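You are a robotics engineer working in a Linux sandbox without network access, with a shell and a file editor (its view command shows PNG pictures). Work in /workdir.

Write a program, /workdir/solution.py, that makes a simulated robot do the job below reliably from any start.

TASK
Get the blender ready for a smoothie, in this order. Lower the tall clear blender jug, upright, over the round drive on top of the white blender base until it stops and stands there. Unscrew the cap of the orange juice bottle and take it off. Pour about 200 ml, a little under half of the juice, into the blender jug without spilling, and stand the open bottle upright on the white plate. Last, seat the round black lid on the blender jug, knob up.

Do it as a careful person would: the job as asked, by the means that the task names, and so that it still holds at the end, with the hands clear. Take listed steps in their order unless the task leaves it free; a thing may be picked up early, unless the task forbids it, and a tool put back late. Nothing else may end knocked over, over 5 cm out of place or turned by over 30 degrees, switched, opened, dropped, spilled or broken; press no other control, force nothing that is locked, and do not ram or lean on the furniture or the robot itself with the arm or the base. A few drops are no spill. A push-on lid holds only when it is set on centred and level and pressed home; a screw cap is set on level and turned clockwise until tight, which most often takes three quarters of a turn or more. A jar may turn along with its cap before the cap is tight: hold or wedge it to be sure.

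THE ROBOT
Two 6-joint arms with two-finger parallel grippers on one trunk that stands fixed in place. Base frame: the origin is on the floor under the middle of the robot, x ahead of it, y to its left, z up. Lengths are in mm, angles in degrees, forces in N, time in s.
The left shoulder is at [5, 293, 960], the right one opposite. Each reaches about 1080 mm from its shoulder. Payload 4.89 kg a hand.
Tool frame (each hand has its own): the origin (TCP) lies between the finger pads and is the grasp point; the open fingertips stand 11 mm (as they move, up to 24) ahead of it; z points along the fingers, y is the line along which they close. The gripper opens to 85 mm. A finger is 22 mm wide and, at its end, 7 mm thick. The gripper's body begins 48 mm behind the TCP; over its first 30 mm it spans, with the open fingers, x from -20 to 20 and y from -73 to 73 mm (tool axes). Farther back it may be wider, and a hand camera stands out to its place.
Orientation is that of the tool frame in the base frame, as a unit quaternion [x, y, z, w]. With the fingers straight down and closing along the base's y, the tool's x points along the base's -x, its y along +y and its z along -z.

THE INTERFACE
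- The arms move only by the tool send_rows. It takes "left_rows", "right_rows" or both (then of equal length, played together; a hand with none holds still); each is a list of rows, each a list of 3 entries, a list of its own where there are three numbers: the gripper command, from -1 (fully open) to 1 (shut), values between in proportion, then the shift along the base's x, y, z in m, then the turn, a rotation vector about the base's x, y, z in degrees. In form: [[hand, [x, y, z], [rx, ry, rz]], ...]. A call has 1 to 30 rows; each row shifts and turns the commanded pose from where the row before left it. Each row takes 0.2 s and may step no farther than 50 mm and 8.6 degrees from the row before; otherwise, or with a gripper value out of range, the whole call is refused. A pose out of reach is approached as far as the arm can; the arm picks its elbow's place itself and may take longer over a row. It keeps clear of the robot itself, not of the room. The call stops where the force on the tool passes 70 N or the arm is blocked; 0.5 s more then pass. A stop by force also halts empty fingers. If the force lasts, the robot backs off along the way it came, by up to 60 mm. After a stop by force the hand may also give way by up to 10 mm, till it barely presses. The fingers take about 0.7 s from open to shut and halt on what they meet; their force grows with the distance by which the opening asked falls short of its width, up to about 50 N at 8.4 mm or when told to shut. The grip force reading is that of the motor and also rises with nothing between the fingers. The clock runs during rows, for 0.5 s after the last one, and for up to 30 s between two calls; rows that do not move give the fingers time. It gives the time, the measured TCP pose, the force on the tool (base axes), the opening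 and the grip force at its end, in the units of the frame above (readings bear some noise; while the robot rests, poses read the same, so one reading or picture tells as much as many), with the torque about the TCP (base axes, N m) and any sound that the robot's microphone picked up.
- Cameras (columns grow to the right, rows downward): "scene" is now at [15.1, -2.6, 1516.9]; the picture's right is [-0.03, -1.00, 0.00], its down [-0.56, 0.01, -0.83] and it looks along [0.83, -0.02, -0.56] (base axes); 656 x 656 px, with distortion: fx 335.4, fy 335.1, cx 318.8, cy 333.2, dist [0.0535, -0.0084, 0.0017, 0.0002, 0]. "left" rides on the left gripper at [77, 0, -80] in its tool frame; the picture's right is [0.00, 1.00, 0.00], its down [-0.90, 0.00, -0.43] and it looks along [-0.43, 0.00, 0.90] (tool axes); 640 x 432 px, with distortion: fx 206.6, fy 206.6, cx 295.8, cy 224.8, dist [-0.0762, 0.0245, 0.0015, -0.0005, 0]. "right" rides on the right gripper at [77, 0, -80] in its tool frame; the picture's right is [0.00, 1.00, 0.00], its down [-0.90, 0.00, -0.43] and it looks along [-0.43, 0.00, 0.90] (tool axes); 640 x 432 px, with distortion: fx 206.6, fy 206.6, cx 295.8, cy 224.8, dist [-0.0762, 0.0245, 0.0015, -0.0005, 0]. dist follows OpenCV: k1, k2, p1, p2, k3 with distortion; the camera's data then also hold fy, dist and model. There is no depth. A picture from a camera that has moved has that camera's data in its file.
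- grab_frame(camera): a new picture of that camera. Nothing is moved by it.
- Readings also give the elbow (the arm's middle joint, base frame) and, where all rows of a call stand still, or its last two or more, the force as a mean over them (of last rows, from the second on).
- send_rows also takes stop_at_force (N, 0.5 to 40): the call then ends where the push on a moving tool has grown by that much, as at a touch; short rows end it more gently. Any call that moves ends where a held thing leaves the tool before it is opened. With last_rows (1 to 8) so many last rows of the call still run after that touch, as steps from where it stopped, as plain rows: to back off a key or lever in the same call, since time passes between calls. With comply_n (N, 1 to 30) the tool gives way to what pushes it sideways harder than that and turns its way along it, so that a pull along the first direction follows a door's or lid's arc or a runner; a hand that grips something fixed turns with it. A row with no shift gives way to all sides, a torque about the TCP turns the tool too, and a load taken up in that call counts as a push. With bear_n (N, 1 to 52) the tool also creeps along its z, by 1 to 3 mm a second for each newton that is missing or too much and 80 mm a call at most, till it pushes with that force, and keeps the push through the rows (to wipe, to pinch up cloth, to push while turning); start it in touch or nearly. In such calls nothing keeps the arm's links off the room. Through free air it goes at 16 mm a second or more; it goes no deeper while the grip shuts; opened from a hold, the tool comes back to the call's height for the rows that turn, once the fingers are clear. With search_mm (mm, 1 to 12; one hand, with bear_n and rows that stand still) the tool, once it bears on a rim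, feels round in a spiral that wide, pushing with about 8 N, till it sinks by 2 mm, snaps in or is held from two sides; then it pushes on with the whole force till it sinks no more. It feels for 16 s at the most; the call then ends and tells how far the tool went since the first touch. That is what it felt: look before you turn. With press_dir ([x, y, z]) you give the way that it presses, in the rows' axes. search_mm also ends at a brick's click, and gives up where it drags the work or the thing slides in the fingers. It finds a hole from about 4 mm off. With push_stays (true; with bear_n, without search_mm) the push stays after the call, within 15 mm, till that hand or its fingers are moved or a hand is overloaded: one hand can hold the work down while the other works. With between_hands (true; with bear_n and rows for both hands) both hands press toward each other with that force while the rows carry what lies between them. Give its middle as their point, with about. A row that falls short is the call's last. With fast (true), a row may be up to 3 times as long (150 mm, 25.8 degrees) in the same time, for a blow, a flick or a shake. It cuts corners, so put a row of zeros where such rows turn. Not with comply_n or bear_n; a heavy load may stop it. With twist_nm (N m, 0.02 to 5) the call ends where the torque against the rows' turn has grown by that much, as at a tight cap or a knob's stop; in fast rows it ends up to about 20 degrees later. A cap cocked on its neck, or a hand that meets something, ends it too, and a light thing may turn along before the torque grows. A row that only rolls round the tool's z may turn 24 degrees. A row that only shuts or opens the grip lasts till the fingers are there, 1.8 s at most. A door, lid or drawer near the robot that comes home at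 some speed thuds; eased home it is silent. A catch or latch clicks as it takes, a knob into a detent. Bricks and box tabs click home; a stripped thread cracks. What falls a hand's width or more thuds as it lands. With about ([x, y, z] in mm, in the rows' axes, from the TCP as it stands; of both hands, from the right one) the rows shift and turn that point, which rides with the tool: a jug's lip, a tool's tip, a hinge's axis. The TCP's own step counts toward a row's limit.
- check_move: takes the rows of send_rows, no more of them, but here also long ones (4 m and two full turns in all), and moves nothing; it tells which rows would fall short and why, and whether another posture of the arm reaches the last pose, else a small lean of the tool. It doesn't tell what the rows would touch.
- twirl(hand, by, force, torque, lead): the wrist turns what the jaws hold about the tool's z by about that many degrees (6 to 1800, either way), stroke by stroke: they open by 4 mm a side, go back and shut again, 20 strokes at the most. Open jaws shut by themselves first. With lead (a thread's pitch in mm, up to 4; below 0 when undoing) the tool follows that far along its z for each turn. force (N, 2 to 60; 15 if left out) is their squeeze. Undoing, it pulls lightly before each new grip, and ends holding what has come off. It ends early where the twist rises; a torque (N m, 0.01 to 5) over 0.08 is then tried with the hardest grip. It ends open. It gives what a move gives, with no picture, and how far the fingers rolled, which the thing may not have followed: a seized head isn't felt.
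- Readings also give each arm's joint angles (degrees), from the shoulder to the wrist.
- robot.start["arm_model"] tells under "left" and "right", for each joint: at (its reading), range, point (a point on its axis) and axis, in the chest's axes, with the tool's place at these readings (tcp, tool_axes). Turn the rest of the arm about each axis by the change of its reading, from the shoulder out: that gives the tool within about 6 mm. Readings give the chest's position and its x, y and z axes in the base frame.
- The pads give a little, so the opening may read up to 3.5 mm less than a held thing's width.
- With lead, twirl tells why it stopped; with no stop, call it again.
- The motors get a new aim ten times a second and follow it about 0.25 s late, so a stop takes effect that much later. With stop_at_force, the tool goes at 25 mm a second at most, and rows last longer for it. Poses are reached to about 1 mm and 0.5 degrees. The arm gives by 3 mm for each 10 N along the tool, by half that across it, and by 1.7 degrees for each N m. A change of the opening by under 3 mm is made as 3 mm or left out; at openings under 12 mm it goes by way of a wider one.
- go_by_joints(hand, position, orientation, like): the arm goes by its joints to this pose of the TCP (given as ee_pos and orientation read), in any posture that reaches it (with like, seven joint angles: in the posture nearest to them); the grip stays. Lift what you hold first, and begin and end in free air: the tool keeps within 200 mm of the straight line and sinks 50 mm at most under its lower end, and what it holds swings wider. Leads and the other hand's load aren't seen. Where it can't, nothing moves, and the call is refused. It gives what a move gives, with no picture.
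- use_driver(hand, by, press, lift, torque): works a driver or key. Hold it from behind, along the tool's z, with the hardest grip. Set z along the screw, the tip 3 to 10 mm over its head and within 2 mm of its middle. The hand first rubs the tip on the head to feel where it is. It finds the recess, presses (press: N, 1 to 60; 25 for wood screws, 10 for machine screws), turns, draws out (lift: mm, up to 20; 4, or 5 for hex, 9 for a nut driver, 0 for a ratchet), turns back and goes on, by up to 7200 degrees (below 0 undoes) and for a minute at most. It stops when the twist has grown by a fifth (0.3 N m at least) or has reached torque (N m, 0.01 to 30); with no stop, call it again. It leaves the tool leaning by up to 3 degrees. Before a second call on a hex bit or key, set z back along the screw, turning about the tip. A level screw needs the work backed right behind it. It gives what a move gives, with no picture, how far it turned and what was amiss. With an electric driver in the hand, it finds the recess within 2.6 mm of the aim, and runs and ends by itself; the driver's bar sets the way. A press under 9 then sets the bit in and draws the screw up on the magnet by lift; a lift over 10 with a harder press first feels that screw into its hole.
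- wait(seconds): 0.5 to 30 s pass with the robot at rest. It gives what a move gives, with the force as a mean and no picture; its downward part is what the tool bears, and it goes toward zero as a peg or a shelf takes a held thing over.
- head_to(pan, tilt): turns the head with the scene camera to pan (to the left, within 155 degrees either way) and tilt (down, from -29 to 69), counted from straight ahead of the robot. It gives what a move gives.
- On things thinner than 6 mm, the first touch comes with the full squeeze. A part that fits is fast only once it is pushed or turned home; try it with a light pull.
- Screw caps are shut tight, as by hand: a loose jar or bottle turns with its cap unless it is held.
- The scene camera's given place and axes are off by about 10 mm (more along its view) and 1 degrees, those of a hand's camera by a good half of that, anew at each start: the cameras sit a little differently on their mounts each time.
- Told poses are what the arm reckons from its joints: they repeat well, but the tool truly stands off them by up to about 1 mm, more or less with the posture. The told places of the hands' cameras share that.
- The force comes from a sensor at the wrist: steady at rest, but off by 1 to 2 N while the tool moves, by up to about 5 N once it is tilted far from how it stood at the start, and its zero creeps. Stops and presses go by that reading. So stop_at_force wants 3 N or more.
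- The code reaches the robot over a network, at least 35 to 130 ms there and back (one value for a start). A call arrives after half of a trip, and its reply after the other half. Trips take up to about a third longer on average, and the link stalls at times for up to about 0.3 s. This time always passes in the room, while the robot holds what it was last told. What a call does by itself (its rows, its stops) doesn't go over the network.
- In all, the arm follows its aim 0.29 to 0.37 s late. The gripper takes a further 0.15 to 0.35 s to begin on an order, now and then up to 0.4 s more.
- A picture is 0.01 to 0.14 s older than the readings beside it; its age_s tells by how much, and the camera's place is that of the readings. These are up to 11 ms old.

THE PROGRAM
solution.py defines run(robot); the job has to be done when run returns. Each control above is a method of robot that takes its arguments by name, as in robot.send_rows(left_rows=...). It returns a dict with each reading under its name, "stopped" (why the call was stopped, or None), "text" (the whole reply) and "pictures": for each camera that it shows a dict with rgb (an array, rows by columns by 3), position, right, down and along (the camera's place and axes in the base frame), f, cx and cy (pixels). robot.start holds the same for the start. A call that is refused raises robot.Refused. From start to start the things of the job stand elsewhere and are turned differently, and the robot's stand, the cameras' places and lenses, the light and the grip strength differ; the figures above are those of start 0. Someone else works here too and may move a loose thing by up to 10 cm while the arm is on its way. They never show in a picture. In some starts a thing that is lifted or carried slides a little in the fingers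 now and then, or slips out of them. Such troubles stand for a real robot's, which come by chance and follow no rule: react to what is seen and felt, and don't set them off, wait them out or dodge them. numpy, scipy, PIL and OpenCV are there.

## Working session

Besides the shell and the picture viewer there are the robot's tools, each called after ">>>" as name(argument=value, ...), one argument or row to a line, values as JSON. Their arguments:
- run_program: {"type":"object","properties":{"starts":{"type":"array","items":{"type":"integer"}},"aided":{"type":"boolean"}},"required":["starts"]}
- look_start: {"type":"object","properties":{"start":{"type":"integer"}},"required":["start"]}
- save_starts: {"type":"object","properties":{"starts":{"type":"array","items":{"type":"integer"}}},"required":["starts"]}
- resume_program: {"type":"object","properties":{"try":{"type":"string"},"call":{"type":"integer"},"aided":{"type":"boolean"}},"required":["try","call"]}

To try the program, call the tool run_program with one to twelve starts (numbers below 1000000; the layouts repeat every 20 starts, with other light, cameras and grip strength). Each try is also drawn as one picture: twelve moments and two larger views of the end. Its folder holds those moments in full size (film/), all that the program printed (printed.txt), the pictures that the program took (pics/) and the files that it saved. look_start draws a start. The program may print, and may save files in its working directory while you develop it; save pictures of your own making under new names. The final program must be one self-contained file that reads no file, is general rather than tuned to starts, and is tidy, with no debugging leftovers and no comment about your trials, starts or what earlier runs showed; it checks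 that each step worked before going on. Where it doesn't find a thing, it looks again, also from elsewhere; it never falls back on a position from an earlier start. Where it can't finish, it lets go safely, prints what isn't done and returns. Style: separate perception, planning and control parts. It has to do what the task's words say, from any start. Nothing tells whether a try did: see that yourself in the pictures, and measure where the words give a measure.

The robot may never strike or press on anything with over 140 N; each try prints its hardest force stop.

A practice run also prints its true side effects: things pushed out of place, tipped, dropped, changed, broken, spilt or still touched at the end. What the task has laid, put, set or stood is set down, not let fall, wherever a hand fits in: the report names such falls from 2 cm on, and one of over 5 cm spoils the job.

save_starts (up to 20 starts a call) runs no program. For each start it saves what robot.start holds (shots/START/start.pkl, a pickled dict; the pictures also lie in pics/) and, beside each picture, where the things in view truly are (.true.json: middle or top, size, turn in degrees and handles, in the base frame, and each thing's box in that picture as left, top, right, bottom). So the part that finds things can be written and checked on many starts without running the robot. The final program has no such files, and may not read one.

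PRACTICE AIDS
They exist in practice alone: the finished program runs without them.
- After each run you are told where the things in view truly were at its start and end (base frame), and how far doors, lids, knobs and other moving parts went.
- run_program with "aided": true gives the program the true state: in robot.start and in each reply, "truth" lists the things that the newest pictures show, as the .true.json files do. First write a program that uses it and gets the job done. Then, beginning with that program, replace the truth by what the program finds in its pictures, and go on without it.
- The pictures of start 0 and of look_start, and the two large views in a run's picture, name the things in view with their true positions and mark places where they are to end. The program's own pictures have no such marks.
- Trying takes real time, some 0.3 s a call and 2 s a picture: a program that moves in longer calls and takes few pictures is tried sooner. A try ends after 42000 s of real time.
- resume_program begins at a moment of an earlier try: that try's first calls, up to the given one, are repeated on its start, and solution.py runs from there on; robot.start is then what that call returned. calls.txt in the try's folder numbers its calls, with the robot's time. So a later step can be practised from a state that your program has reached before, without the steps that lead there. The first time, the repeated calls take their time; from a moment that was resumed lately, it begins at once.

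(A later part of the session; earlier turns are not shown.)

```bash
cd /workdir; cat src/c4_plans.py src/d1_hand.py
```

```text
class Grasp(namedtuple("Grasp", "name hold width opening squeeze way_out")):
    """How a thing is held: the tool's pose in the thing's frame, the width between the fingers, the openings
    asked to come in and to hold, and the shift in the thing's frame by which the hand draws back."""

    @property
    def load(self):
        balls = BALLS[self.name]
        return np.column_stack([self.hold.inner(balls[:, :3]), balls[:, 3]])

    def outside(self, frame, share=1.0):
        """The tool's pose on its way in to the thing that stands in this frame."""
        return frame @ self.hold.moved(share * self.way_out)


def jug_grasp(yaw, side, pitch):
    """A pinch on the rim, to the left (side 1) or right of the axis; yaw counts from the handle."""
    place = np.array([0, side * (JUG_RADIUS - 2.5), JUG_HEIGHT - 14 - 0.45 * (pitch - 50)])
    hold = upright(ORIGIN, yaw) @ Pose(place, tool_axes(0, pitch))
    return Grasp("jug", hold, 6.0, 50.0, 0.0, -72 * hold.R[:, 2])


def lid_grasp(pitch):
    """A pinch on the knob, with the fingertips just above the lid's top."""
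    axes = tool_axes(0, pitch)
    tips = axes @ [11, 0, fingertip(2 * KNOB_RADIUS)]
    hold = Pose(np.array([-tips[0] - 1.5, 0, LID_HEIGHT - KNOB_HEIGHT + 1 - tips[2]]), axes)
    return Grasp("lid", hold, 2 * KNOB_RADIUS + 2, 66.0, 0.0, -55 * axes[:, 2])


BOTTLE_GRASP = Grasp("bottle", Pose(np.array([-4, 0, 90]), tool_axes(0, 20)), 66.0, OPEN, 59.0, np.array([-82, 0, 45]))
CAP_GRASP = Grasp("cap", Pose(23.0 * UP, tool_axes(0, 90)), 39.5, 62.0, 34.0, 60 * UP)

HOVER = 35.0
SEATING_YAWS = range(-60, 46, 15)
POUR_TILTS = [0, 45, 60, 70, 80, 100]
POUR_HEIGHTS = [80, 75, 54, 41, 33, 28]
POUR_OFFSETS = [150, 72, 40, 33, 33, 33]


def pour_frame(jug, yaw, rise, tilt):
    """The bottle's frame when it is tilted to the left of yaw, with its lip above the jug's rim."""
    axes = turn(heading(yaw), -tilt) @ turn(UP, yaw)
    lip = (jug + (JUG_HEIGHT + rise + np.interp(tilt, POUR_TILTS, POUR_HEIGHTS)) * UP
           - np.interp(tilt, POUR_TILTS, POUR_OFFSETS) * heading(yaw + 90))
    return Pose(lip - axes @ [0, NECK_RADIUS, BOTTLE_HEIGHT], axes)


def viewpoint(target, distance, yaw, slope):
    """The tool pose whose camera sees target from this distance, along yaw and down by slope, past the fingers."""
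    axes = tool_axes(yaw, slope + 15)
    return Pose(target - distance * tool_axes(yaw, slope)[:, 2] - axes @ CAMERA, axes)


class Planner(Navigator):
    """Chooses the grasps, places and viewpoints of the job."""

    def resting(self, hand):
        return Pose(np.array([self.world.room.p[0] - 10, 330 if hand == "left" else -260, 1330]), tool_axes(0, 80))

    def backdrops(self, hand):
        """Poses from which a hand's camera sees its fingers against the pale walls."""
        side = 1 if hand == "left" else -1
        for x, y, yaw, pitch in ((120, 220, 0, 45), (100, 120, -10, 35), (120, 260, 15, 40), (80, 200, -25, 30)):
            pose = Pose(np.array([self.world.room.p[0] + x, side * y, 1350]), tool_axes(side * yaw, pitch))
            if self.clearance([Leg(hand, [pose])]) > 15:
                yield pose

    def viewpoints(self, hand, target, distance, slope, yaws):
        """A viewpoint for each of the yaws from which there is room to look."""
        for yaw in yaws:
            for farther, steeper in itertools.product((0, 80, -60), (0, 10, -12, -24)):
                pose = viewpoint(target, distance + farther, yaw, slope + steeper)
                if self.clearance([Leg(hand, [pose])]) > 15:
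                    yield pose
                    break

    @staticmethod
    def taking(hand, grasp, frame, reach=1.0, rise=HOVER):
        """The legs of taking a thing that stands in this frame: the way in and the way up."""
        tool = frame @ grasp.hold
        near = (grasp.name, *supports(frame.p))
        return [Leg(hand, [grasp.outside(frame, reach), tool], grasp.opening, None, near),
                Leg(hand, [tool, tool.moved(rise * UP)], grasp.width, None, near)]

    def setting(self, hand, grasp, frame, rise=HOVER):
        """The legs of setting a thing down in this frame: the way out and the way down."""
        way_out, way_down = self.taking(hand, grasp, frame, rise=rise)
        return [way_out, way_down._replace(load=grasp.load)]

    def jug_grasp(self):
        """The pinch that serves both to take the jug and to seat it."""
        jug = self.world.things["jug"]
        options = []
        for yaw, end, side, pitch in itertools.product(range(-60, 61, 15), SEATING_YAWS, (1, -1), (58, 50, 42, 35)):
            if abs(wrap(yaw + 90 * side - jug.yaw)) > 45:
                seated = upright(self.world.seat("jug"), jug.yaw + end - yaw)
                dislike = 0.03 * (abs(yaw) + abs(end + 15)) + 0.4 * (58 - pitch) + self.handle_dislike(seated)
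                options.append((dislike, (jug_grasp(yaw - jug.yaw, side, pitch), seated)))

        def legs(plan):
            grasp, seated = plan
            return self.seating(grasp, seated) + self.taking("left", grasp, jug, 1.2)

        return self.choose(options, legs, "to take the jug")[0]

    @staticmethod
    def handle_dislike(seated):
        """The handle is in the way of the pouring hand if it points to the right and toward the robot."""
        return 10 * max(0.0, heading(seated.yaw) @ heading(-125.0))

    @staticmethod
    def beside(grasp, seated):
        """The tool's pose with the jug held beside its seat, and far enough back for the camera to see the drive."""
        tool = seated @ grasp.hold
        aside, ahead = (unit(at_height(way, 0)) for way in (seated.p - tool.p, tool.R[:, 2]))
        return tool.moved(HOVER * UP + 80 * aside - 290 * max(0.85 + tool.R[2, 2], 0) * ahead)

    def seating(self, grasp, seated):
        hover = (seated @ grasp.hold).moved(HOVER * UP)
        legs = [Leg("left", [self.beside(grasp, seated), hover], grasp.width, grasp.load),
                *self.setting("left", grasp, seated)]
        return [leg._replace(touching=(*leg.touching, "jug", "handle")) for leg in legs]

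    def jug_seat(self, grasp):
        """The frame in which to seat the held jug."""
        frames = {yaw: upright(self.world.seat("jug"), yaw - bearing(grasp.hold.R[:, 2])) for yaw in SEATING_YAWS}
        options = [(0.03 * abs(yaw + 15) + self.handle_dislike(frame), frame) for yaw, frame in frames.items()]
        return self.choose(options, lambda frame: self.seating(grasp, frame), "to seat the jug")

    def bottle_approach(self):
        """The bottle's frame, turned the way that the hand is to come from."""
        foot = self.world.things["bottle"].p
        options = [(0.1 * abs(yaw - 15), upright(foot, yaw)) for yaw in range(-45, 76, 5)]
        return self.choose(options, lambda frame: self.taking("right", BOTTLE_GRASP, frame, 1.15),
                           "to take the bottle")

    def unscrewing(self, grasp, bottle):
        """Where the held bottle is to stand for its opening, and the cap's frame as the left hand takes it."""
        spots = [self.world.counter(x, y) for x in (70, 120) for y in range(400, 700, 50)]
        stands = [(0, bottle)] + [(15 + 0.02 * apart(spot, bottle.p), upright(spot, 15)) for spot in spots]

        def legs(plan):
            stand, cap = plan
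            holder = Leg("right", [stand @ grasp.hold], grasp.width, grasp.load)
            strokes = [upright(cap.p, cap.yaw + angle) for angle in (-30, 50, 130)]
            ways = ([frame @ CAP_GRASP.hold for frame in strokes], [CAP_GRASP.outside(frame) for frame in strokes])
            turning = [Leg("left", poses, CAP_GRASP.opening, None, ("load",), holder) for poses in ways]
            return turning + ([] if stand is bottle else self.setting("right", grasp, stand))

        options = [(dislike + 0.03 * abs(yaw + 45), (stand, upright(stand.p + (CAP_TOP - CAP_HEIGHT) * UP, yaw)))
                   for dislike, stand in stands for yaw in range(-135, 76, 30)]
        return self.choose(options, legs, "to unscrew the cap")

    def free_spot(self, hand, grasp):
        """A frame on the counter, well away from the other things, in which to leave what a hand holds."""
        here = self.stance(hand).poses[0] @ grasp.hold.inverse
        options = []
        for x, y in itertools.product((80, 120, 160), range(350, 1000, 40)):
            spot = self.world.counter(x, y)
            crowding = max(200 - apart(spot, frame.p) for frame in [here, *self.world.things.values()])
            for yaw in (0, -30, 30):
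                dislike = 0.2 * max(crowding, 0) + 0.01 * apart(spot, here.p) + 0.05 * abs(yaw)
                options.append((dislike, upright(spot, yaw - bearing(grasp.hold.R[:, 1]) + 90)))
        return self.choose(options, lambda frame: self.setting(hand, grasp, frame),
                           f"to put the {grasp.name} down")

    def pouring(self, grasp):
        """The yaw to pour at, by how much to raise the lip, and the left hand's pose for watching the juice."""
        jug = self.world.things["jug"].p
        away = Leg("left", [self.resting("left")])

        def path(plan):
            poses = [pour_frame(jug, *plan, tilt) @ grasp.hold for tilt in (0, 22, 45, 60, 70, 80, 95)]
            return Leg("right", poses, grasp.width, grasp.load, other=away)

        options = [(0.05 * abs(yaw - 15) + 1.2 * rise, (yaw, rise))
                   for yaw in range(-25, 66, 10) for rise in (0, 8, 20)]
        yaw, rise = self.choose(options, lambda plan: [path(plan)], "to pour")
        options = [(0.05 * (abs(turned + 40) + far) + 0.5 * slope, viewpoint(jug + 50 * UP, far, turned, slope))
                   for turned in range(-70, 1, 10) for far in (240, 280, 330) for slope in (12, 20)]
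        watch = self.choose(options, lambda pose: [Leg("left", [pose], other=path((yaw, rise)))], "to watch the jug")
        return yaw, rise, watch

    def plate_stand(self, grasp):
        """The frame in which to stand the held bottle on the plate."""
        options = [(0.1 * abs(yaw + 10), upright(self.world.seat("bottle"), yaw)) for yaw in range(-60, 51, 10)]
        return self.choose(options, lambda frame: self.setting("right", grasp, frame, 2 * HOVER),
                           "to stand the bottle on the plate")

    def lid_approach(self):
        """The grasp that serves both to take the lid and to seat it, and the lid's frame, turned to suit it."""
        foot = self.world.things["lid"].p
        options = [(0.1 * abs(yaw - 50) + 0.03 * abs(end + 15) + 0.3 * (55 - pitch),
                    (lid_grasp(pitch), upright(foot, yaw), upright(self.world.seat("lid"), end)))
                   for yaw in range(-55, 66, 15) for end in range(-60, 31, 15) for pitch in (55, 47, 40, 34)]

        def legs(plan):
            grasp, start, end = plan
            return self.setting("left", grasp, end) + self.taking("left", grasp, start, 1.5)

        return self.choose(options, legs, "to take the lid")[:2]

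    def lid_seat(self, grasp):
        """The frame in which to seat the held lid."""
        options = [(0.03 * abs(yaw + 15), upright(self.world.seat("lid"), yaw)) for yaw in range(-60, 31, 15)]
        return self.choose(options, lambda frame: self.setting("left", grasp, frame), "to seat the lid")


# ======================================================================================
# Control
# ======================================================================================

class Link:
    """The robot and its latest readings."""

    def __init__(self, robot):
        self.robot, self.readings = robot, robot.start

    def call(self, control, **arguments):
        """Work a control; tells why it stopped early, or None."""
        try:
            self.readings = getattr(self.robot, control)(**arguments)
        except self.robot.Refused as refusal:
            raise Trouble(f"{control} was refused: {refusal}") from None
        return self.readings["stopped"]

    def wait(self, seconds):
        self.call("wait", seconds=seconds)

    def picture(self, camera):
        self.wait(0.5)
        return self.robot.grab_frame(camera=camera)["pictures"][camera]


class Hand:
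    """One arm with its gripper and camera. grasp tells what it holds; way_out is set while it is at a thing."""

    ROWS = 30

    def __init__(self, link, name):
        self.link, self.name = link, name
        self.asked = OPEN
        self.mount = np.zeros(6)
        self.grasp = self.way_out = None

    def reading(self, name):
        return self.link.readings[f"{self.name}_{name}"]

    @property
    def pose(self):
        return Pose(np.array(self.reading("ee_pos")), Rotation.from_quat(self.reading("orientation")).as_matrix())

    @property
    def gap(self):
        return self.reading("finger_gap")

    @property
    def stance(self):
        return Leg(self.name, [self.pose], min(self.gap, OPEN), self.grasp and self.grasp.load)

    @property
    def carried(self):
        """The frame of the thing held."""
        return self.pose @ self.grasp.hold.inverse

    def feels(self, grasp):
        """Whether the fingers stand as far apart as they do on this thing."""
        slack = min(0.6 * (grasp.width - grasp.squeeze), 10)
        return grasp.width - slack < self.gap < grasp.width + 8

    def look(self):
        return View(self.link.picture(self.name)).mounted(self.mount)

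    def weigh(self, count, seconds=1.0):
        """The downward pull on the tool, as a mean of several readings."""
        pulls = []
        for _ in range(count):
            self.link.wait(seconds)
            pulls.append(-self.reading("mean force")[2])
        return float(np.mean(pulls))

    def row(self, start=upright(ORIGIN), end=upright(ORIGIN)):
        spin = Rotation.from_matrix(end.R @ start.R.T).as_rotvec(degrees=True)
        return [1 - 2 * self.asked / OPEN, ((end.p - start.p) / 1000).tolist(), spin.tolist()]

    def send(self, rows, **options):
        stopped = self.link.call("send_rows", **{f"{self.name}_rows": rows}, **options)
        if self.grasp and not self.feels(self.grasp):
            raise Trouble(f"the {self.grasp.name} slipped out of the {self.name} hand")
        return stopped

    def glide(self, poses, speed, twist, **options):
        """Pass through the poses at so many mm and degrees a row, easing in and out; tells why it stopped early."""
        way = [self.pose]
        for pose in poses:
            way += between(way[-1], pose, speed / 3, twist / 3)
        while len(way) > 1:
            count = min(len(way) - 1, 3 * (self.ROWS - 2))
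            marks = sorted({0, 1, *range(3, count - 1, 3), count - 1, count})
            stopped = self.send([self.row(way[a], way[b]) for a, b in zip(marks, marks[1:])], **options)
            if stopped:
                return stopped
            way = way[count:]
        return None

    def move(self, *poses, speed=None, twist=None, **options):
        """Go through the poses, more gently with a thing in the hand; not to arrive is trouble."""
        usual = (24, 4.5) if self.grasp else (45, 8)
        stopped = self.glide(poses, speed or usual[0], twist or usual[1], **options)
        if stopped:
            raise Trouble(f"the {self.name} hand was stopped ({stopped})")
        if len(between(self.pose, poses[-1], 14, 5)) > 1:
            raise Trouble(f"the {self.name} hand fell short of its aim")

    def shift(self, shift, speed=12):
        self.move(self.pose.moved(shift), speed=speed)

    def creep(self, pose):
        """Go the last stretch to a thing, which ends at a light touch."""
        self.move(pose, speed=5, twist=2, stop_at_force=5)

    def touch_down(self, depth, force):
        """Lower until the push has grown by force twice at the same height."""
        floor = at_height(self.pose.p, self.pose.p[2] - depth)
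        for _ in range(6):
            before = self.pose
            if not self.glide([Pose(floor, before.R)], 1.5, 1, stop_at_force=force):
                break
            if before.p[2] - self.pose.p[2] < 2:
                return
        raise Trouble(f"the {self.name} hand met nothing firm on its way down")

    def press(self, force):
        """Push straight down with this force, then ease off till the hand barely presses."""
        self.send([self.row()] * 12, bear_n=force, press_dir=[0, 0, -1])
        self.shift(0.45 * force * UP, speed=2)

    def grip(self, gap):
        self.asked = gap
        self.send([self.row()] * 3)

    def twirl(self, angle, force, lead):
        self.link.call("twirl", hand=self.name, by=angle, force=force, lead=lead, torque=2)
```

```bash
cd /workdir; cat src/d2_skills.py src/e_job.py
```

```text
class Skills:
    """Going, looking, taking and putting down: perception and plans put to work with the hands."""

    def __init__(self, robot):
        self.link = Link(robot)
        self.hands = {name: Hand(self.link, name) for name in ("left", "right")}
        self.left, self.right = self.hands.values()
        self.world = World()
        self.planner = Planner(robot.start, self.world, lambda name: self.hands[name].stance)

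    def go(self, hand, goal):
        if not hand.grasp and hand.asked != OPEN:
            hand.grip(OPEN)
        for pose in self.planner.route(hand.name, goal):
            hand.move(pose)

    def rest(self, hand):
        self.go(hand, self.planner.resting(hand.name))

    def views(self, hand, poses):
        """A view from each of the poses that the hand can get to."""
        for pose in poses:
            try:
                self.planner.route(hand.name, pose)
            except Trouble:
                continue
            self.go(hand, pose)
            yield hand.look()

    def views_of(self, name, foot, yaws):
        sought = SOUGHT[name]
        poses = self.planner.viewpoints(sought.hand, foot + sought.aim * UP, sought.distance, sought.slope, yaws)
        return self.views(self.hands[sought.hand], poses)

    def see_room(self):
        for pan, tilt in ((0, 34), (-15, 40), (10, 28)):
            self.link.call("head_to", pan=pan, tilt=tilt)
            self.world.room = find_room(View(self.link.picture("scene")))
            if self.world.room:
                return
        raise Trouble("the counter is not to be seen")

    def measure_room(self):
        """A hand's camera, once calibrated, places the counter's corner more exactly than the head's does."""
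        for view in self.views_of("plate", self.world.counter(*SOUGHT["plate"].middle), (0, 20, -15)):
            room = find_room(view)
            if room and apart(room.p, self.world.room.p) < 90:
                self.world.room = room
                return

    def calibrate(self, hand):
        """Learn how a hand's camera sits; failing that, its told place has to serve."""
        hand.mount = np.zeros(6)
        for view in self.views(hand, self.planner.backdrops(hand.name)):
            mount = find_mount(view, hand.pose)
            if mount is not None:
                hand.mount = mount
                return

    def find(self, name):
        """Find a thing where it was last seen or in its part of the counter, as two views agree on it."""
        sought = SOUGHT[name]
        middle = self.world.counter(*sought.middle)
        searches = [(middle + [0, aside, 0], middle, sought.reach) for aside in (0, 150, -150)]
        if name in self.world.things:
            searches.insert(0, (self.world.things[name].p, self.world.things[name].p, 130))
        for target, centre, reach in searches:
            for view in self.views_of(name, target, sought.yaws[:2]):
                foot, fit = locate(sought.match, [view], centre, reach)
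                if fit < sought.clear:
                    continue
                more = self.views_of(name, foot, sought.yaws[2:] + sought.yaws[:2])
                views = [view, *itertools.islice(more, 1)]
                foot, fit = locate(sought.match, views, foot, 12)
                if fit >= sought.clear:
                    yaw = self.handle_yaw(views, more, foot) if name == "jug" else 0
                    self.world.things[name] = upright(foot, yaw)
                    self.world.lost.discard(name)
                    return
        raise Trouble(f"the {name} is not to be found")

    @staticmethod
    def handle_yaw(views, more, foot):
        """Which way the jug's handle points; more views are taken until that is clear."""
        for view in more:
            views.append(view)
            if find_handle(views, foot)[1] > 1.3:
                break
        return find_handle(views, foot)[0]

    def sight(self, view, name, match=None):
        """A thing's frame as a view shows it. It is trouble if the thing is not near where it was."""
        frame, clear = self.world.things[name], 0.6 * SOUGHT[name].clear
        match = match or SOUGHT[name].match
        foot, fit = locate(match, [view], frame.p, 12)
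        elsewhere, rival = locate(match, [view], frame.p, 120)
        if fit > max(0.85 * rival, clear):
            return Pose(foot, frame.R)
        if rival > clear:
            self.world.things[name] = Pose(elsewhere, frame.R)
        else:
            self.world.lost.add(name)
        raise Trouble(f"the {name} is not where it was")

    def confirm(self, hand, name, match=None):
        """Look at a thing from where the hand is and take its place from that."""
        self.world.things[name] = self.sight(hand.look(), name, match)
        return self.world.things[name]

    def keep_track(self, name):
        """If a thing has been lost from sight, free the hand that looks for it and find it again."""
        hand = self.hands[SOUGHT[name].hand]
        if name in self.world.lost:
            if hand.grasp:
                self.put_away(hand)
            self.find(name)

    def reach_in(self, hand, grasp, frame, share=0.0):
        """Go from outside a thing toward where it is gripped, up to this share of the way out."""
        hand.way_out = (grasp.outside(frame), grasp.opening)
        hand.creep(grasp.outside(frame, share))

    def close_on(self, hand, grasp, frame):
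        """Grip a thing; the fingers centre it between them."""
        hand.grip(grasp.squeeze)
        if not hand.feels(grasp):
            raise Trouble(f"the fingers did not close on the {grasp.name} (opening {hand.gap:.0f} mm)")
        hold = frame.inverse @ hand.pose
        across = grasp.hold.R[:, 1]
        hold = hold.moved(across * (across @ (grasp.hold.p - hold.p)))
        hand.grasp = grasp._replace(hold=hold, width=hand.gap)
        self.world.things.pop(grasp.name, None)

    def lift(self, hand, height=HOVER):
        hand.shift(height * UP, speed=6)

    @staticmethod
    def mind_hold(hand):
        """See whether the held thing has swung or slid in the fingers, and take that into its grasp."""
        if hand.grasp.name in HELD:
            match, swing, slide, least = HELD[hand.grasp.name]
            frame, fit = locate_held(match, hand.look(), hand.carried, hand.grasp.hold.p, swing, slide)
            if fit > 0.3 and np.linalg.norm(frame.p - hand.carried.p) > least:
                hand.grasp = hand.grasp._replace(hold=frame.inverse @ hand.pose)

    def bring(self, hand, frame, height=HOVER):
        """Carry the held thing to a place above this frame."""
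        self.go(hand, (frame @ hand.grasp.hold).moved(height * UP))

    def set_down(self, hand, frame, heights=(HOVER,)):
        """Lower the held thing into this frame until it stands; at each of the heights, see how it is held."""
        for height in heights:
            hand.move((frame @ hand.grasp.hold).moved(height * UP), speed=10)
            self.mind_hold(hand)
        hand.move((frame @ hand.grasp.hold).moved(heights[-1] * UP), speed=10)
        hand.touch_down(heights[-1] + 15, 6)

    def let_go(self, hand):
        """Open and draw back from the held thing."""
        grasp, frame = hand.grasp, hand.carried
        self.world.things[grasp.name] = upright(self.world.landing(grasp.name, frame.p), frame.yaw)
        hand.grasp, hand.way_out = None, (hand.pose.moved(turn(UP, frame.yaw) @ grasp.way_out), grasp.opening)
        self.draw_back(hand)

    def draw_back(self, hand):
        (outside, opening), hand.way_out = hand.way_out, None
        hand.grip(opening)
        if self.planner.clearance([Leg(hand.name, [outside], opening, None, (*POSTS, "handle"))]) > -10:
            hand.move(outside, speed=9)

    def put_away(self, hand):
        """Leave what a hand holds on a free part of the counter."""
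        frame = self.planner.free_spot(hand.name, hand.grasp)
        self.bring(hand, frame)
        self.set_down(hand, frame)
        self.let_go(hand)

    def recover(self):
        """Note what has left the hands, and draw back the empty ones that are still at a thing."""
        for hand in self.hands.values():
            if hand.grasp and not hand.feels(hand.grasp):
                self.let_go(hand)
            elif hand.way_out and not hand.grasp:
                self.draw_back(hand)


# ======================================================================================
# The job
# ======================================================================================

class Job(Skills):
    """The steps of the job. Each can be begun again after trouble, from whatever the hands then hold."""

    TRIES = 6
    PORTION, AFTERFLOW, SHORTFALL, ML_PER_DEGREE = 200.0, 22.0, 20.0, 22.0
    SAFE_TILT, LAST_TILT = 64.0, 96.0

    def __init__(self, robot):
        super().__init__(robot)
        self.unscrewed = False
        self.poured, self.dry_tilt = 0.0, self.SAFE_TILT

    def steps(self):
        return [("find the things", self.survey),
                ("stand the jug on the blender base", self.seat_jug),
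                ("take the cap off the bottle", self.open_bottle),
                ("pour 200 ml of juice into the jug", self.pour),
                ("stand the bottle on the plate", self.stand_bottle),
                ("seat the lid on the jug", self.seat_lid)]

    def attempt(self, step):
        for failures in range(self.TRIES):
            self.planner.scatter = 3.0 * max(failures - 1, 0)
            try:
                self.recover()
                return step()
            except Trouble as trouble:
                if failures == self.TRIES - 1:
                    raise
                print(f"Trying again: {trouble}.")

    def survey(self):
        self.see_room()
        self.rest(self.left)
        self.calibrate(self.right)
        self.measure_room()
        self.find("plate")
        self.find("bottle")
        self.rest(self.right)
        self.calibrate(self.left)
        self.find("lid")
        self.find("base")
        self.rest(self.left)

    def seat_jug(self):
        left, world = self.left, self.world
        self.keep_track("base")
        if not left.grasp:
            self.take_jug()
        seated = self.planner.jug_seat(left.grasp)
        self.go(left, self.planner.beside(left.grasp, seated))
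        self.confirm(left, "base")
        self.set_down(left, upright(world.seat("jug"), seated.yaw), (HOVER, HOVER / 2))
        self.let_go(left)
        views = list(itertools.islice(self.views_of("jug", world.seat("jug"), FRONT), 1)) or [left.look()]
        foot, fit = locate(jug_match, views, world.seat("jug"), 25)
        if fit < SOUGHT["jug"].clear or apart(foot, world.seat("jug")) > 6:
            raise Trouble("the jug does not stand centred on the drive")
        world.things["jug"] = Pose(foot, world.things["jug"].R)

    def take_jug(self):
        left = self.left
        self.find("jug")
        self.world.surveyed = True
        grasp = self.planner.jug_grasp()
        self.go(left, grasp.outside(self.world.things["jug"], 1.2))
        jug = self.confirm(left, "jug")
        left.grip(grasp.opening)
        left.move(grasp.outside(jug, 0.8), speed=10)
        self.reach_in(left, grasp, jug)
        self.close_on(left, grasp, self.confirm(left, "jug", hub_match))
        self.lift(left)
        self.mind_hold(left)

    def take_bottle(self):
        right = self.right
        self.rest(self.left)
        self.find("bottle")
        frame = self.world.things["bottle"] = self.planner.bottle_approach()
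        self.go(right, BOTTLE_GRASP.outside(frame, 1.15))
        for share in (0.6, 0.0):
            self.reach_in(right, BOTTLE_GRASP, self.confirm(right, "bottle"), share)
        self.close_on(right, BOTTLE_GRASP, self.confirm(right, "bottle"))

    def open_bottle(self):
        if not self.left.grasp:
            if not self.right.grasp:
                self.take_bottle()
            self.unscrew_cap()
        if self.left.grasp:
            self.put_away(self.left)

    def unscrew_cap(self):
        """The right hand holds the bottle where it stands, and the left takes the cap off if it is still on it."""
        left, right = self.left, self.right
        bottle = right.carried
        stand, cap = self.planner.unscrewing(right.grasp, bottle)
        if stand is not bottle:
            self.lift(right)
            self.bring(right, stand)
            self.set_down(right, stand)
        self.go(left, CAP_GRASP.outside(cap))
        foot, fit = locate(cap_match, [left.look()], cap.p, 15)
        if fit < 0.3:
            if self.unscrewed:
                return
            raise Trouble("the cap is not to be seen on the bottle")
        cap = Pose(foot, cap.R)
        left.grip(CAP_GRASP.opening)
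        left.move(CAP_GRASP.outside(cap, 0.5), speed=10)
        self.reach_in(left, CAP_GRASP, cap)
        left.twirl(-480, force=30, lead=-3)
        self.unscrewed = True
        self.close_on(left, CAP_GRASP, left.pose @ CAP_GRASP.hold.inverse)
        if left.glide([left.pose.moved(25 * UP)], 2, 1, stop_at_force=6):
            left.grasp = None
            raise Trouble("the cap is still on its thread")
        self.lift(left)

    def pour(self):
        left, right = self.left, self.right
        self.keep_track("jug")
        if not right.grasp:
            self.take_bottle()
        yaw, rise, watch = self.planner.pouring(right.grasp)
        self.go(left, watch)
        if right.carried.p[2] < COUNTER_Z + 20:
            self.lift(right)
        jug = self.world.things["jug"].p

        def tilt_to(end, speed):
            start = right.carried.lean
            tilts = np.linspace(start, end, int(abs(end - start) // 5) + 2)[1:]
            right.move(*(pour_frame(jug, yaw, rise, tilt) @ right.grasp.hold for tilt in tilts),
                       speed=5 * speed, twist=speed)

        self.bring(right, pour_frame(jug, yaw, rise, 0), 0)
        self.mind_hold(right)
        self.sight(left.look(), "jug", collar_match)
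        tilt_to(self.SAFE_TILT, 3)
        weight = right.weigh(2) + self.poured * JUICE_WEIGHT
        tilt = self.dry_tilt
        try:
            while self.poured < self.PORTION - self.AFTERFLOW and tilt < self.LAST_TILT:
                tilt += np.clip(0.6 * (self.PORTION - self.poured) / self.ML_PER_DEGREE, 0.5, 3.0)
                tilt_to(tilt, 1.2)
                self.gauge(jug, weight)
                self.dry_tilt = max(tilt - 4, self.SAFE_TILT)
        finally:
            if right.feels(right.grasp):
                tilt_to(self.SAFE_TILT, 3)
                self.gauge(jug, weight)
                tilt_to(0, 3)
        if self.poured < self.PORTION - self.SHORTFALL:
            raise Trouble(f"the jug holds only {self.poured:.0f} ml")
        print(f"The jug holds about {self.poured:.0f} ml of juice.")

    def gauge(self, jug, weight):
        """Note how much has been poured: by the level in the jug or, while none shows, by the bottle's weight."""
        weighed = (weight - self.right.weigh(1, 2.0)) / JUICE_WEIGHT
        seen = juice_volume(self.left.look(), jug)
        self.poured = max(weighed, 0.0) if seen is None else seen
        print(f"tilt {self.right.carried.lean:.1f} weighed {weighed:.0f} seen {seen}")

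    def stand_bottle(self):
        right, world = self.right, self.world
        self.keep_track("plate")
        if not right.grasp:
            self.take_bottle()
            self.lift(right)
        stand = self.planner.plate_stand(right.grasp)
        self.bring(right, stand, 2 * HOVER)
        self.confirm(right, "plate", far_rim_match)
        self.set_down(right, upright(world.seat("bottle"), stand.yaw), (1.5 * HOVER,))
        self.let_go(right)
        if apart(self.confirm(right, "bottle").p, world.seat("bottle")) > 25:
            raise Trouble("the bottle does not stand in the middle of the plate")
        self.rest(right)

    def seat_lid(self):
        left = self.left
        if not left.grasp:
            self.take_lid()
        seated = self.planner.lid_seat(left.grasp)
        self.bring(left, seated)
        self.set_down(left, seated)
        if left.carried.p[2] > seated.p[2] + 6:
            self.lift(left)
            raise Trouble("the lid came down on the jug's rim")
        left.press(20)
        self.let_go(left)
        foot, fit = locate(raised_lid_match, [left.look()], seated.p, 15, rise=15)
        if fit < 0.35 or apart(foot, seated.p) > 8 or foot[2] > seated.p[2] + 4:
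            raise Trouble("the lid does not sit level in the jug")
        self.rest(left)

    def take_lid(self):
        left = self.left
        self.find("lid")
        grasp, self.world.things["lid"] = self.planner.lid_approach()
        self.go(left, grasp.outside(self.world.things["lid"], 1.5))
        lid = self.confirm(left, "lid", close_lid_match)
        left.grip(grasp.opening)
        left.move(grasp.outside(lid, 0.5), speed=10)
        self.reach_in(left, grasp, self.confirm(left, "lid", close_lid_match))
        self.close_on(left, grasp, self.confirm(left, "lid", close_lid_match))
        self.lift(left)

    def give_up(self):
        """Put down what the hands hold and draw them back, as far as that can be done safely."""
        for hand in self.hands.values():
            try:
                self.recover()
                if hand.grasp:
                    self.lift(hand)
                    self.put_away(hand)
                if self.world.room:
                    self.rest(hand)
            except Trouble as trouble:
                print(f"The {hand.name} hand stays where it is: {trouble}.")


def run(robot):
    job = Job(robot)
    steps = job.steps()
    for number, (_, step) in enumerate(steps):
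        try:
            job.attempt(step)
        except Trouble as trouble:
            print(f"Giving up: {trouble}. Not done: {'; '.join(what for what, _ in steps[number:])}.")
            job.give_up()
            return
    print("The blender is ready.")
```

```bash
cd /workdir; cat dev/rlog.py dev/pp.py dev/lib.py dev/logger.py dev/build.sh dev/ed.py; cat dev/mock.py; ls runs | tail -30
```

```text
from lib import *
class Run:
    def __init__(s,d):
        s.d=d if d.startswith('/') else f'/workdir/runs/{d}'; s.L=pickle.load(open(s.d+'/log.pkl','rb')); s.name=os.path.basename(s.d)
        fs=[f for f in sorted(glob.glob(s.d+'/pics/*.png'),key=lambda f:int(os.path.basename(f).split('_')[0])) if not os.path.basename(f).startswith('000_')]
        s.G=[e for e in s.L if e['kind']=='grab_frame']; T={}
        for e in s.L:
            if e['kind']=='grab_frame':
                e['now']=frames(e['read'].get('truth')); T={**T,**e['now']}; e['T']=T; last=e
            elif e['kind']=='locate': e['grab']=last
        # head_to and twirl give no picture
        s.fs=fs
        for e,f in zip(s.G[::-1],fs[::-1]):
            assert f.endswith(e['args']['camera']+'.png'),(f,e['args']); e['file']=f
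    def view(s,e):
        return View(dict(e['pic'],rgb=cv2.imread(e['file'])[:,:,::-1].copy())).mounted(e.get('mount',np.zeros(6)))
NAMES={'blender jug':'jug','blender':'base','orange juice bottle':'bottle','side plate':'plate','blender lid':'lid','lid':'cap'}
HALF=dict(jug=102.7,base=75,bottle=99,plate=10,lid=19.5,cap=8)
def frames(truth):
    o={}
    for t in truth or []:
        n=NAMES.get(t['name'])
        if n: o[n]=dict(foot=np.array(t['centre'])-HALF[n]*UP-(25*heading(t['yaw']) if n=='jug' else 0),tilt=t['tilt'],yaw=t['yaw'],raw=t)
    return o
OF=dict(close_lid='lid',far_rim='plate',raised_lid='lid',bottle_foot='bottle',drive='base',jug='jug',hub='jug',collar='jug',lid='lid',bottle='bottle',plate='plate',cap='cap')
def runs(*pats): return [Run(d) for p in pats for d in sorted(glob.glob(f'/workdir/runs/{p}*'),key=lambda d:int(d.split('start')[1])) if os.path.exists(d+'/log.pkl')]
def show(r,sel='',moves=False):
    for e in r.L:
        if sel and e['kind']!='print' and sel not in e['where']: continue
        if e['kind']=='print': print('  >>',e['text'][:150])
        elif e['kind']=='locate' and not (np.ndim(e['reach'])==0 and e['reach']==120 and not moves):
            t=e['grab']['now'].get(OF[e['match'][:-6]]); print(e['grab']['n'],e['where'][-34:],e['match'][:-6],e['n'],f"{e['fit']:.2f}",np.round(e['foot']-t['foot'],1) if t else np.round(e['foot']))
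        elif e['kind']=='grab_frame':
            for k,(c,p) in e['held'].items():
                t=e['now'].get(k)
                if t and not(k=='bottle' and Pose(*c).lean>20): print(e['n'],'  held',k,'centre err',np.round(Pose(*c).outer([25*(k=='jug'),0,HALF[k]])-t['raw']['centre'],1),'tilt',t['tilt'],'gap',round(e['gap'],1))
        elif e['kind']=='locate': pass
        elif moves or e['read'].get('stopped') or e['read'].get('heard'):
            h='right' if 'right_rows' in e['args'] else 'left'; R=e['read']; print(e['n'],e['where'][-34:],h[0],R[h+'_ee_pos'],R[h+'_force'],R[h+'_finger_gap'],(R.get('stopped') or '')[:70],R.get('heard') or '')
if __name__=='__main__':
    for r in runs(sys.argv[1]): print('==',r.name); show(r,*sys.argv[2:])
from rlog import *
# pp.py run cols gamma n...
r=Run(sys.argv[1]); cols=int(sys.argv[2]); g=float(sys.argv[3]); ims=[]
for n in map(int,sys.argv[4:]):
    e=[e for e in r.G if e['n']==n][0]; im=cv2.imread(e['file'])[:432,:640]; ims.append(label((255*(im/255.)**g).astype(np.uint8),f"{n} {e['where'][-40:]}"))
sheet(ims,cols)
import sys,pickle,time,glob,cv2,os
sys.path.insert(0,'/workdir/dev')
for _f in sorted(glob.glob('/workdir/src/*.py'),key=lambda f:os.path.basename(f).replace('a_','a1')): exec(compile(open(_f).read(),_f,'exec'))
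np.set_printoptions(precision=2,suppress=True,linewidth=170)
from survey import logs,S
def toolpose(e):
    h=e['cam']; return Pose(np.array(e['read'][h+'_ee_pos']),Rotation.from_quat(e['read'][h+'_orientation']).as_matrix())
def truth(L):
    T={t['name']:t for e in L for t in e['truth']}; f=lambda n:at_height(T[n]['centre'],930)
    return dict(jug=f('blender jug')-25*heading(T['blender jug']['yaw']),handle=T['blender jug']['yaw'],base=f('blender'),bottle=f('lid'),plate=f('side plate'),lid=f('blender lid'))
def crop(v,curves,size=480,g=.55,pad=12,dots=True):
    uv=np.concatenate([v.pixels(c).ravel() for c in curves]); m=(uv.real.max()+uv.real.min())/2+.5j*(uv.imag.max()+uv.imag.min()); h=max(np.ptp(uv.real),np.ptp(uv.imag))/2+pad
    s=size/(2*h); M=np.array([[s,0,size/2-s*m.real],[0,s,size/2-s*m.imag]])
    im=cv2.warpAffine(v.picture['rgb'][:,:,::-1].copy(),M,(size,size),flags=cv2.INTER_CUBIC); im=(255*(im/255.)**g).astype(np.uint8)
    if dots:
      for p in (uv-m)*s+size/2*(1+1j):
        if abs(p)<1e4: cv2.circle(im,(int(p.real*16),int(p.imag*16)),16,(0,255,0),-1,cv2.LINE_AA,4)
    return im
def sheet(ims,cols,out='/workdir/view/m.png'):
    ims=list(ims)
    while len(ims)%cols: ims.append(ims[0]*0)
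    cv2.imwrite(out,np.vstack([np.hstack(ims[i:i+cols]) for i in range(0,len(ims),cols)]))
def label(im,t): return cv2.putText(np.ascontiguousarray(im),t,(5,18),0,.55,(0,255,255),1)


# ---- development logger ----
import pickle, sys as _sys, time as _time, traceback as _tb
LOG = []
_run, _locate, _print = run, locate, print
def _where():
    f = _sys._getframe(2); out = []
    while f and f.f_code.co_name != 'attempt':
        out.append(f.f_code.co_name); f = f.f_back
    return '/'.join(n for n in out[::-1] if n not in ('call', 'send', 'glide', 'picture', '<lambda>', 'f'))
def print(*a):
    LOG.append(dict(kind='print', text=' '.join(map(str, a))))
    if not str(a[0]).startswith('tilt'): _print(*a)
def locate(match, views, centre, reach, *a, **k):
    r = _locate(match, views, centre, reach, *a, **k)
    if 'locate_held' not in _where(): LOG.append(dict(kind='locate', match=match.__name__, foot=r[0], fit=r[1], n=len(views), reach=reach, where=_where()))
    return r
class _Robot:
    def __init__(s, r): s.r = r; s.start = r.start; s.Refused = r.Refused; s.n = 0
    def __getattr__(s, name):
        def f(**k):
            r = getattr(s.r, name)(**k); s.n += 1; job = JOBS[-1]
            e = dict(kind=name, n=s.n, wall=_time.time(), cpu=_time.process_time(), where=_where(), args={a: (len(b) if a.endswith('rows') else b) for a, b in k.items()},
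                     read={a: b for a, b in r.items() if a not in ('pictures', 'text') and (a != 'truth' or name == 'grab_frame')})
            if name == 'grab_frame':
                c = k['camera']; e['pic'] = {a: b for a, b in r['pictures'][c].items() if a != 'rgb'}
                e['things'] = {a: tuple(b) for a, b in job.world.things.items()}
                if c != 'scene':
                    h = job.hands[c]; e.update(mount=h.mount, pose=tuple(h.pose), gap=h.gap)
                e['held'] = {h.grasp.name: (tuple(h.carried), tuple(h.pose)) for h in job.hands.values() if h.grasp}
            LOG.append(e); return r
        return f
JOBS = []; _init = Job.__init__
def _new(self, robot): JOBS.append(self); _init(self, robot)
Job.__init__ = _new
def run(robot):
    try: _run(_Robot(robot))
    except Exception: _print(_tb.format_exc()[-900:])
    finally: pickle.dump(LOG, open('log.pkl', 'wb'))
#!/bin/sh
cd /workdir/src; cat a_geometry.py a2_shapes.py b1_view.py b2_things.py c1_arm.py c2_space.py c3_planner.py c4_plans.py d1_hand.py d2_skills.py e_job.py > ../solution.py
[ -n "$1" ] && cat /workdir/dev/$1 >> ../solution.py
python3 -m py_compile ../solution.py
import os
os.chdir('/workdir/src')
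def sub(f,a,b):
    s=open(f).read(); assert s.count(a)==1,(f,a,s.count(a)); open(f,'w').write(s.replace(a,b))
def cut(f,a,b,new):
    s=open(f).read(); assert s.count(a)==1,(f,a,s.count(a)); i=s.index(a); j=s.index(b,i+1) if b else len(s); open(f,'w').write(s[:i]+new+s[j:])
"""Planner/logic test without rendering: perception is replaced by the truth."""
import sys,pickle,time,numpy as np,builtins
sys.path.insert(0,'/workdir')
import solution as s
from solution import Pose,upright,UP,Rotation
np.set_printoptions(precision=0,suppress=True,linewidth=170)
D=pickle.load(open('/workdir/dev/layouts.pkl','rb'))
class FV:
    def __init__(v,p): pass
    def mounted(v,m): return v
s.View=FV
class Fake:
    class Refused(Exception): pass
    def __init__(f,n,T):
        st=pickle.load(open(f'/workdir/shots/{n}/start.pkl','rb')); f.T=T
        f.pose={h:Pose(np.array(st[h+'_ee_pos']),Rotation.from_quat(st[h+'_orientation']).as_matrix()) for h in('left','right')}
        f.th=dict(jug=upright(T['jug'],T['handle']),base=upright(T['base']),bottle=upright(T['bottle']),plate=upright(T['plate']),lid=upright(T['lid']),cap=upright(T['bottle']+185*UP))
        f.gap={'left':85.,'right':85.}; f.held={'left':None,'right':None}; f.calls=f.pics=f.rows=0; f.poured=0; f.capped=True
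        f.start=dict(st); f.start.update(f.read())
    def read(f,stopped=None):
        r={'stopped':stopped}; f.calls+=1
        for h,p in f.pose.items():
            r[h+'_ee_pos']=p.p.tolist(); r[h+'_orientation']=Rotation.from_matrix(p.R).as_quat().tolist(); r[h+'_finger_gap']=f.gap[h]; r[h+'_mean force']=[0,0,f.poured*.0102]
        return r
    def wait(f,seconds): return f.read()
    def head_to(f,**k): return f.read()
    def twirl(f,**k): f.capped=False; return f.read()
    def grab_frame(f,camera):
        f.pics+=1; return {'pictures':{camera:dict(right=[1,0,0],down=[0,1,0],along=[0,0,1],position=[0,0,0])}}
    def support(f,n):
        p=f.th[n].p
        if n=='jug' and s.apart(p,f.th['base'].p)<60: return 1080
        if n=='lid' and s.apart(p,f.th['jug'].p)<30: return f.th['jug'].p[2]+194
        if n=='bottle' and s.apart(p,f.th['plate'].p)<60: return 936
        return 930
    def send_rows(f,left_rows=None,right_rows=None,stop_at_force=None,**k):
        h='left' if left_rows else 'right'; rows=left_rows or right_rows; assert 0<len(rows)<=30
        for g,d,r in rows:
            f.rows+=1
            assert np.linalg.norm(d)<=.05 and np.linalg.norm(r)<=8.6 and -1<=g<=1,(g,d,r)
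            p=f.pose[h]; old=p; p=f.pose[h]=Pose(p.p+1000*np.array(d),Rotation.from_rotvec(r,degrees=True).as_matrix()@p.R); ask=(1-g)*42.5
            if not f.held[h]:
                f.gap[h]=ask
                for n,w,ok in(('jug',6.5,lambda q:abs(np.hypot(*q[:2])-66)<5 and 180<q[2]<200),('cap',39.5,lambda q:np.linalg.norm(q-23*UP)<6),('bottle',66,lambda q:np.linalg.norm(q-90*UP)<12),('lid',50,lambda q:np.linalg.norm(q-52*UP)<15)):
                    if ask<w and ok(f.th[n].inner(p.p)): f.held[h]=(n,p.inverse@f.th[n]); f.gap[h]=w
            elif ask>f.gap[h]: n=f.held[h][0]; f.th[n]=upright(s.at_height(f.th[n].p,f.support(n)),f.th[n].yaw); f.held[h]=None; f.gap[h]=ask
            else:
                n,rel=f.held[h][:2]
                if n=='jug' and len(f.held[h])==2 and d[2]>0:
                    hold=rel.inverse; al=s.unit(s.at_height(hold.R[:,2],0)); rel=(s.tipping(hold.p,-3*np.sign(np.cross(al,hold.p)[2])*al[:2])@hold).inverse; f.held[h]=(n,rel,1)
                f.th[n]=p@rel
                if n=='bottle':
                    f.poured=max(f.poured,17*(f.th[n].lean-74))
                    if f.capped: f.th['cap']=f.th[n].moved(185*UP)
                if stop_at_force and d[2]<0 and f.th[n].p[2]<f.support(n):
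                    f.pose[h]=old; f.th[n]=old@rel; return f.read('force')
        return f.read()
def test(n,T,verbose=False):
    f=Fake(n,T); out=[]
    by={s.close_lid_match:'lid',s.far_rim_match:'plate',s.bottle_foot_match:'bottle',s.raised_lid_match:'lid',s.drive_match:'base',s.jug_match:'jug',s.hub_match:'jug',s.collar_match:'jug',s.lid_match:'lid',s.bottle_match:'bottle',s.plate_match:'plate',s.cap_match:'cap'}
    def locate(match,views,centre,reach,rise=0):
        p=f.th[by[match]].p; ok=(np.abs(p-centre)[:2]<=np.broadcast_to(reach,2)+1).all() and abs(p[2]-centre[2])<8+rise
        return (s.at_height(p,p[2] if rise else centre[2]),.9) if ok else (centre,0.)
    s.locate=locate; s.find_room=lambda v:upright(T['room']); s.find_mount=lambda *a:np.zeros(6); s.find_handle=lambda *a:(f.th['jug'].yaw,3); s.juice_volume=lambda *a:f.poured
    s.locate_held=lambda match,view,frame,*a,**k:(f.th[by[match]],.9)
    s.print=lambda *a:out.append(' '.join(map(str,a)))
    ch=[]
    def choose(self,options,legs,what,orig=ORIG):
        r=orig(self,options,legs,what); m=min((v,k) for l in legs(r) for k,v in self.margins(l).items()); d=[o[0] for o in options if o[1] is r][0]
        if m[0]<12 or d>9+12*('watch' in what) or verbose: ch.append(f'{what[3:]}:{m[1]} {m[0]:.0f}/d{d:.0f}')
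        return r
    s.Navigator.choose=choose
    t=time.time(); s.run(f)
    print(n,f'{time.time()-t:.0f}s calls {f.calls} pics {f.pics} rows {f.rows}',ch,[o[:90] for o in out if o[:4] in('Tryi','Givi','The ') and 'holds' not in o and 'ready' not in o][:8 if verbose else 2],flush=True)
ORIG=s.Navigator.choose
if __name__=='__main__':
    a=sys.argv[1:]
    if a and a[0]=='rand':
        rng=np.random.default_rng(int(a[1])); R=dict(jug=72,base=95,bottle=37,plate=100,lid=75)
        for n in D:
            T=dict(D[n]); k=rng.choice(['jug','bottle','plate','lid','base'])
            for i in range(500):
                p=D[n][k]+rng.uniform(50,100)*s.heading(rng.uniform(0,360)); loc=p-T['room']
                if loc[0]>R[k]*.8 and loc[1]>R[k] and all(s.apart(p,T[o])>R[k]+R[o]+10 for o in R if o!=k) and all(s.box_distance(loc+20*UP,*b)>R[k]+5 for nm,b in s.FURNITURE.items() if nm!='counter'): T[k]=p; break
            T['handle']=rng.uniform(-180,180); print(k,T[k][:2],end=' '); test(n,T)
    else:
        for n in ([int(x) for x in a] or D): test(n,D[n],bool(a))
013_start1
014_start1
014_start6
015_start1
015_start6
016_start16
016_start2
016_start3
017_start12
017_start16
017_start21
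017_start26
017_start3
017_start7
018_start16
019_start16
020_start16
020_start3
021_start11
021_start13
021_start14
021_start17
021_start18
021_start23
021_start36
021_start4
021_start5
021_start7
021_start8
021_start9
```

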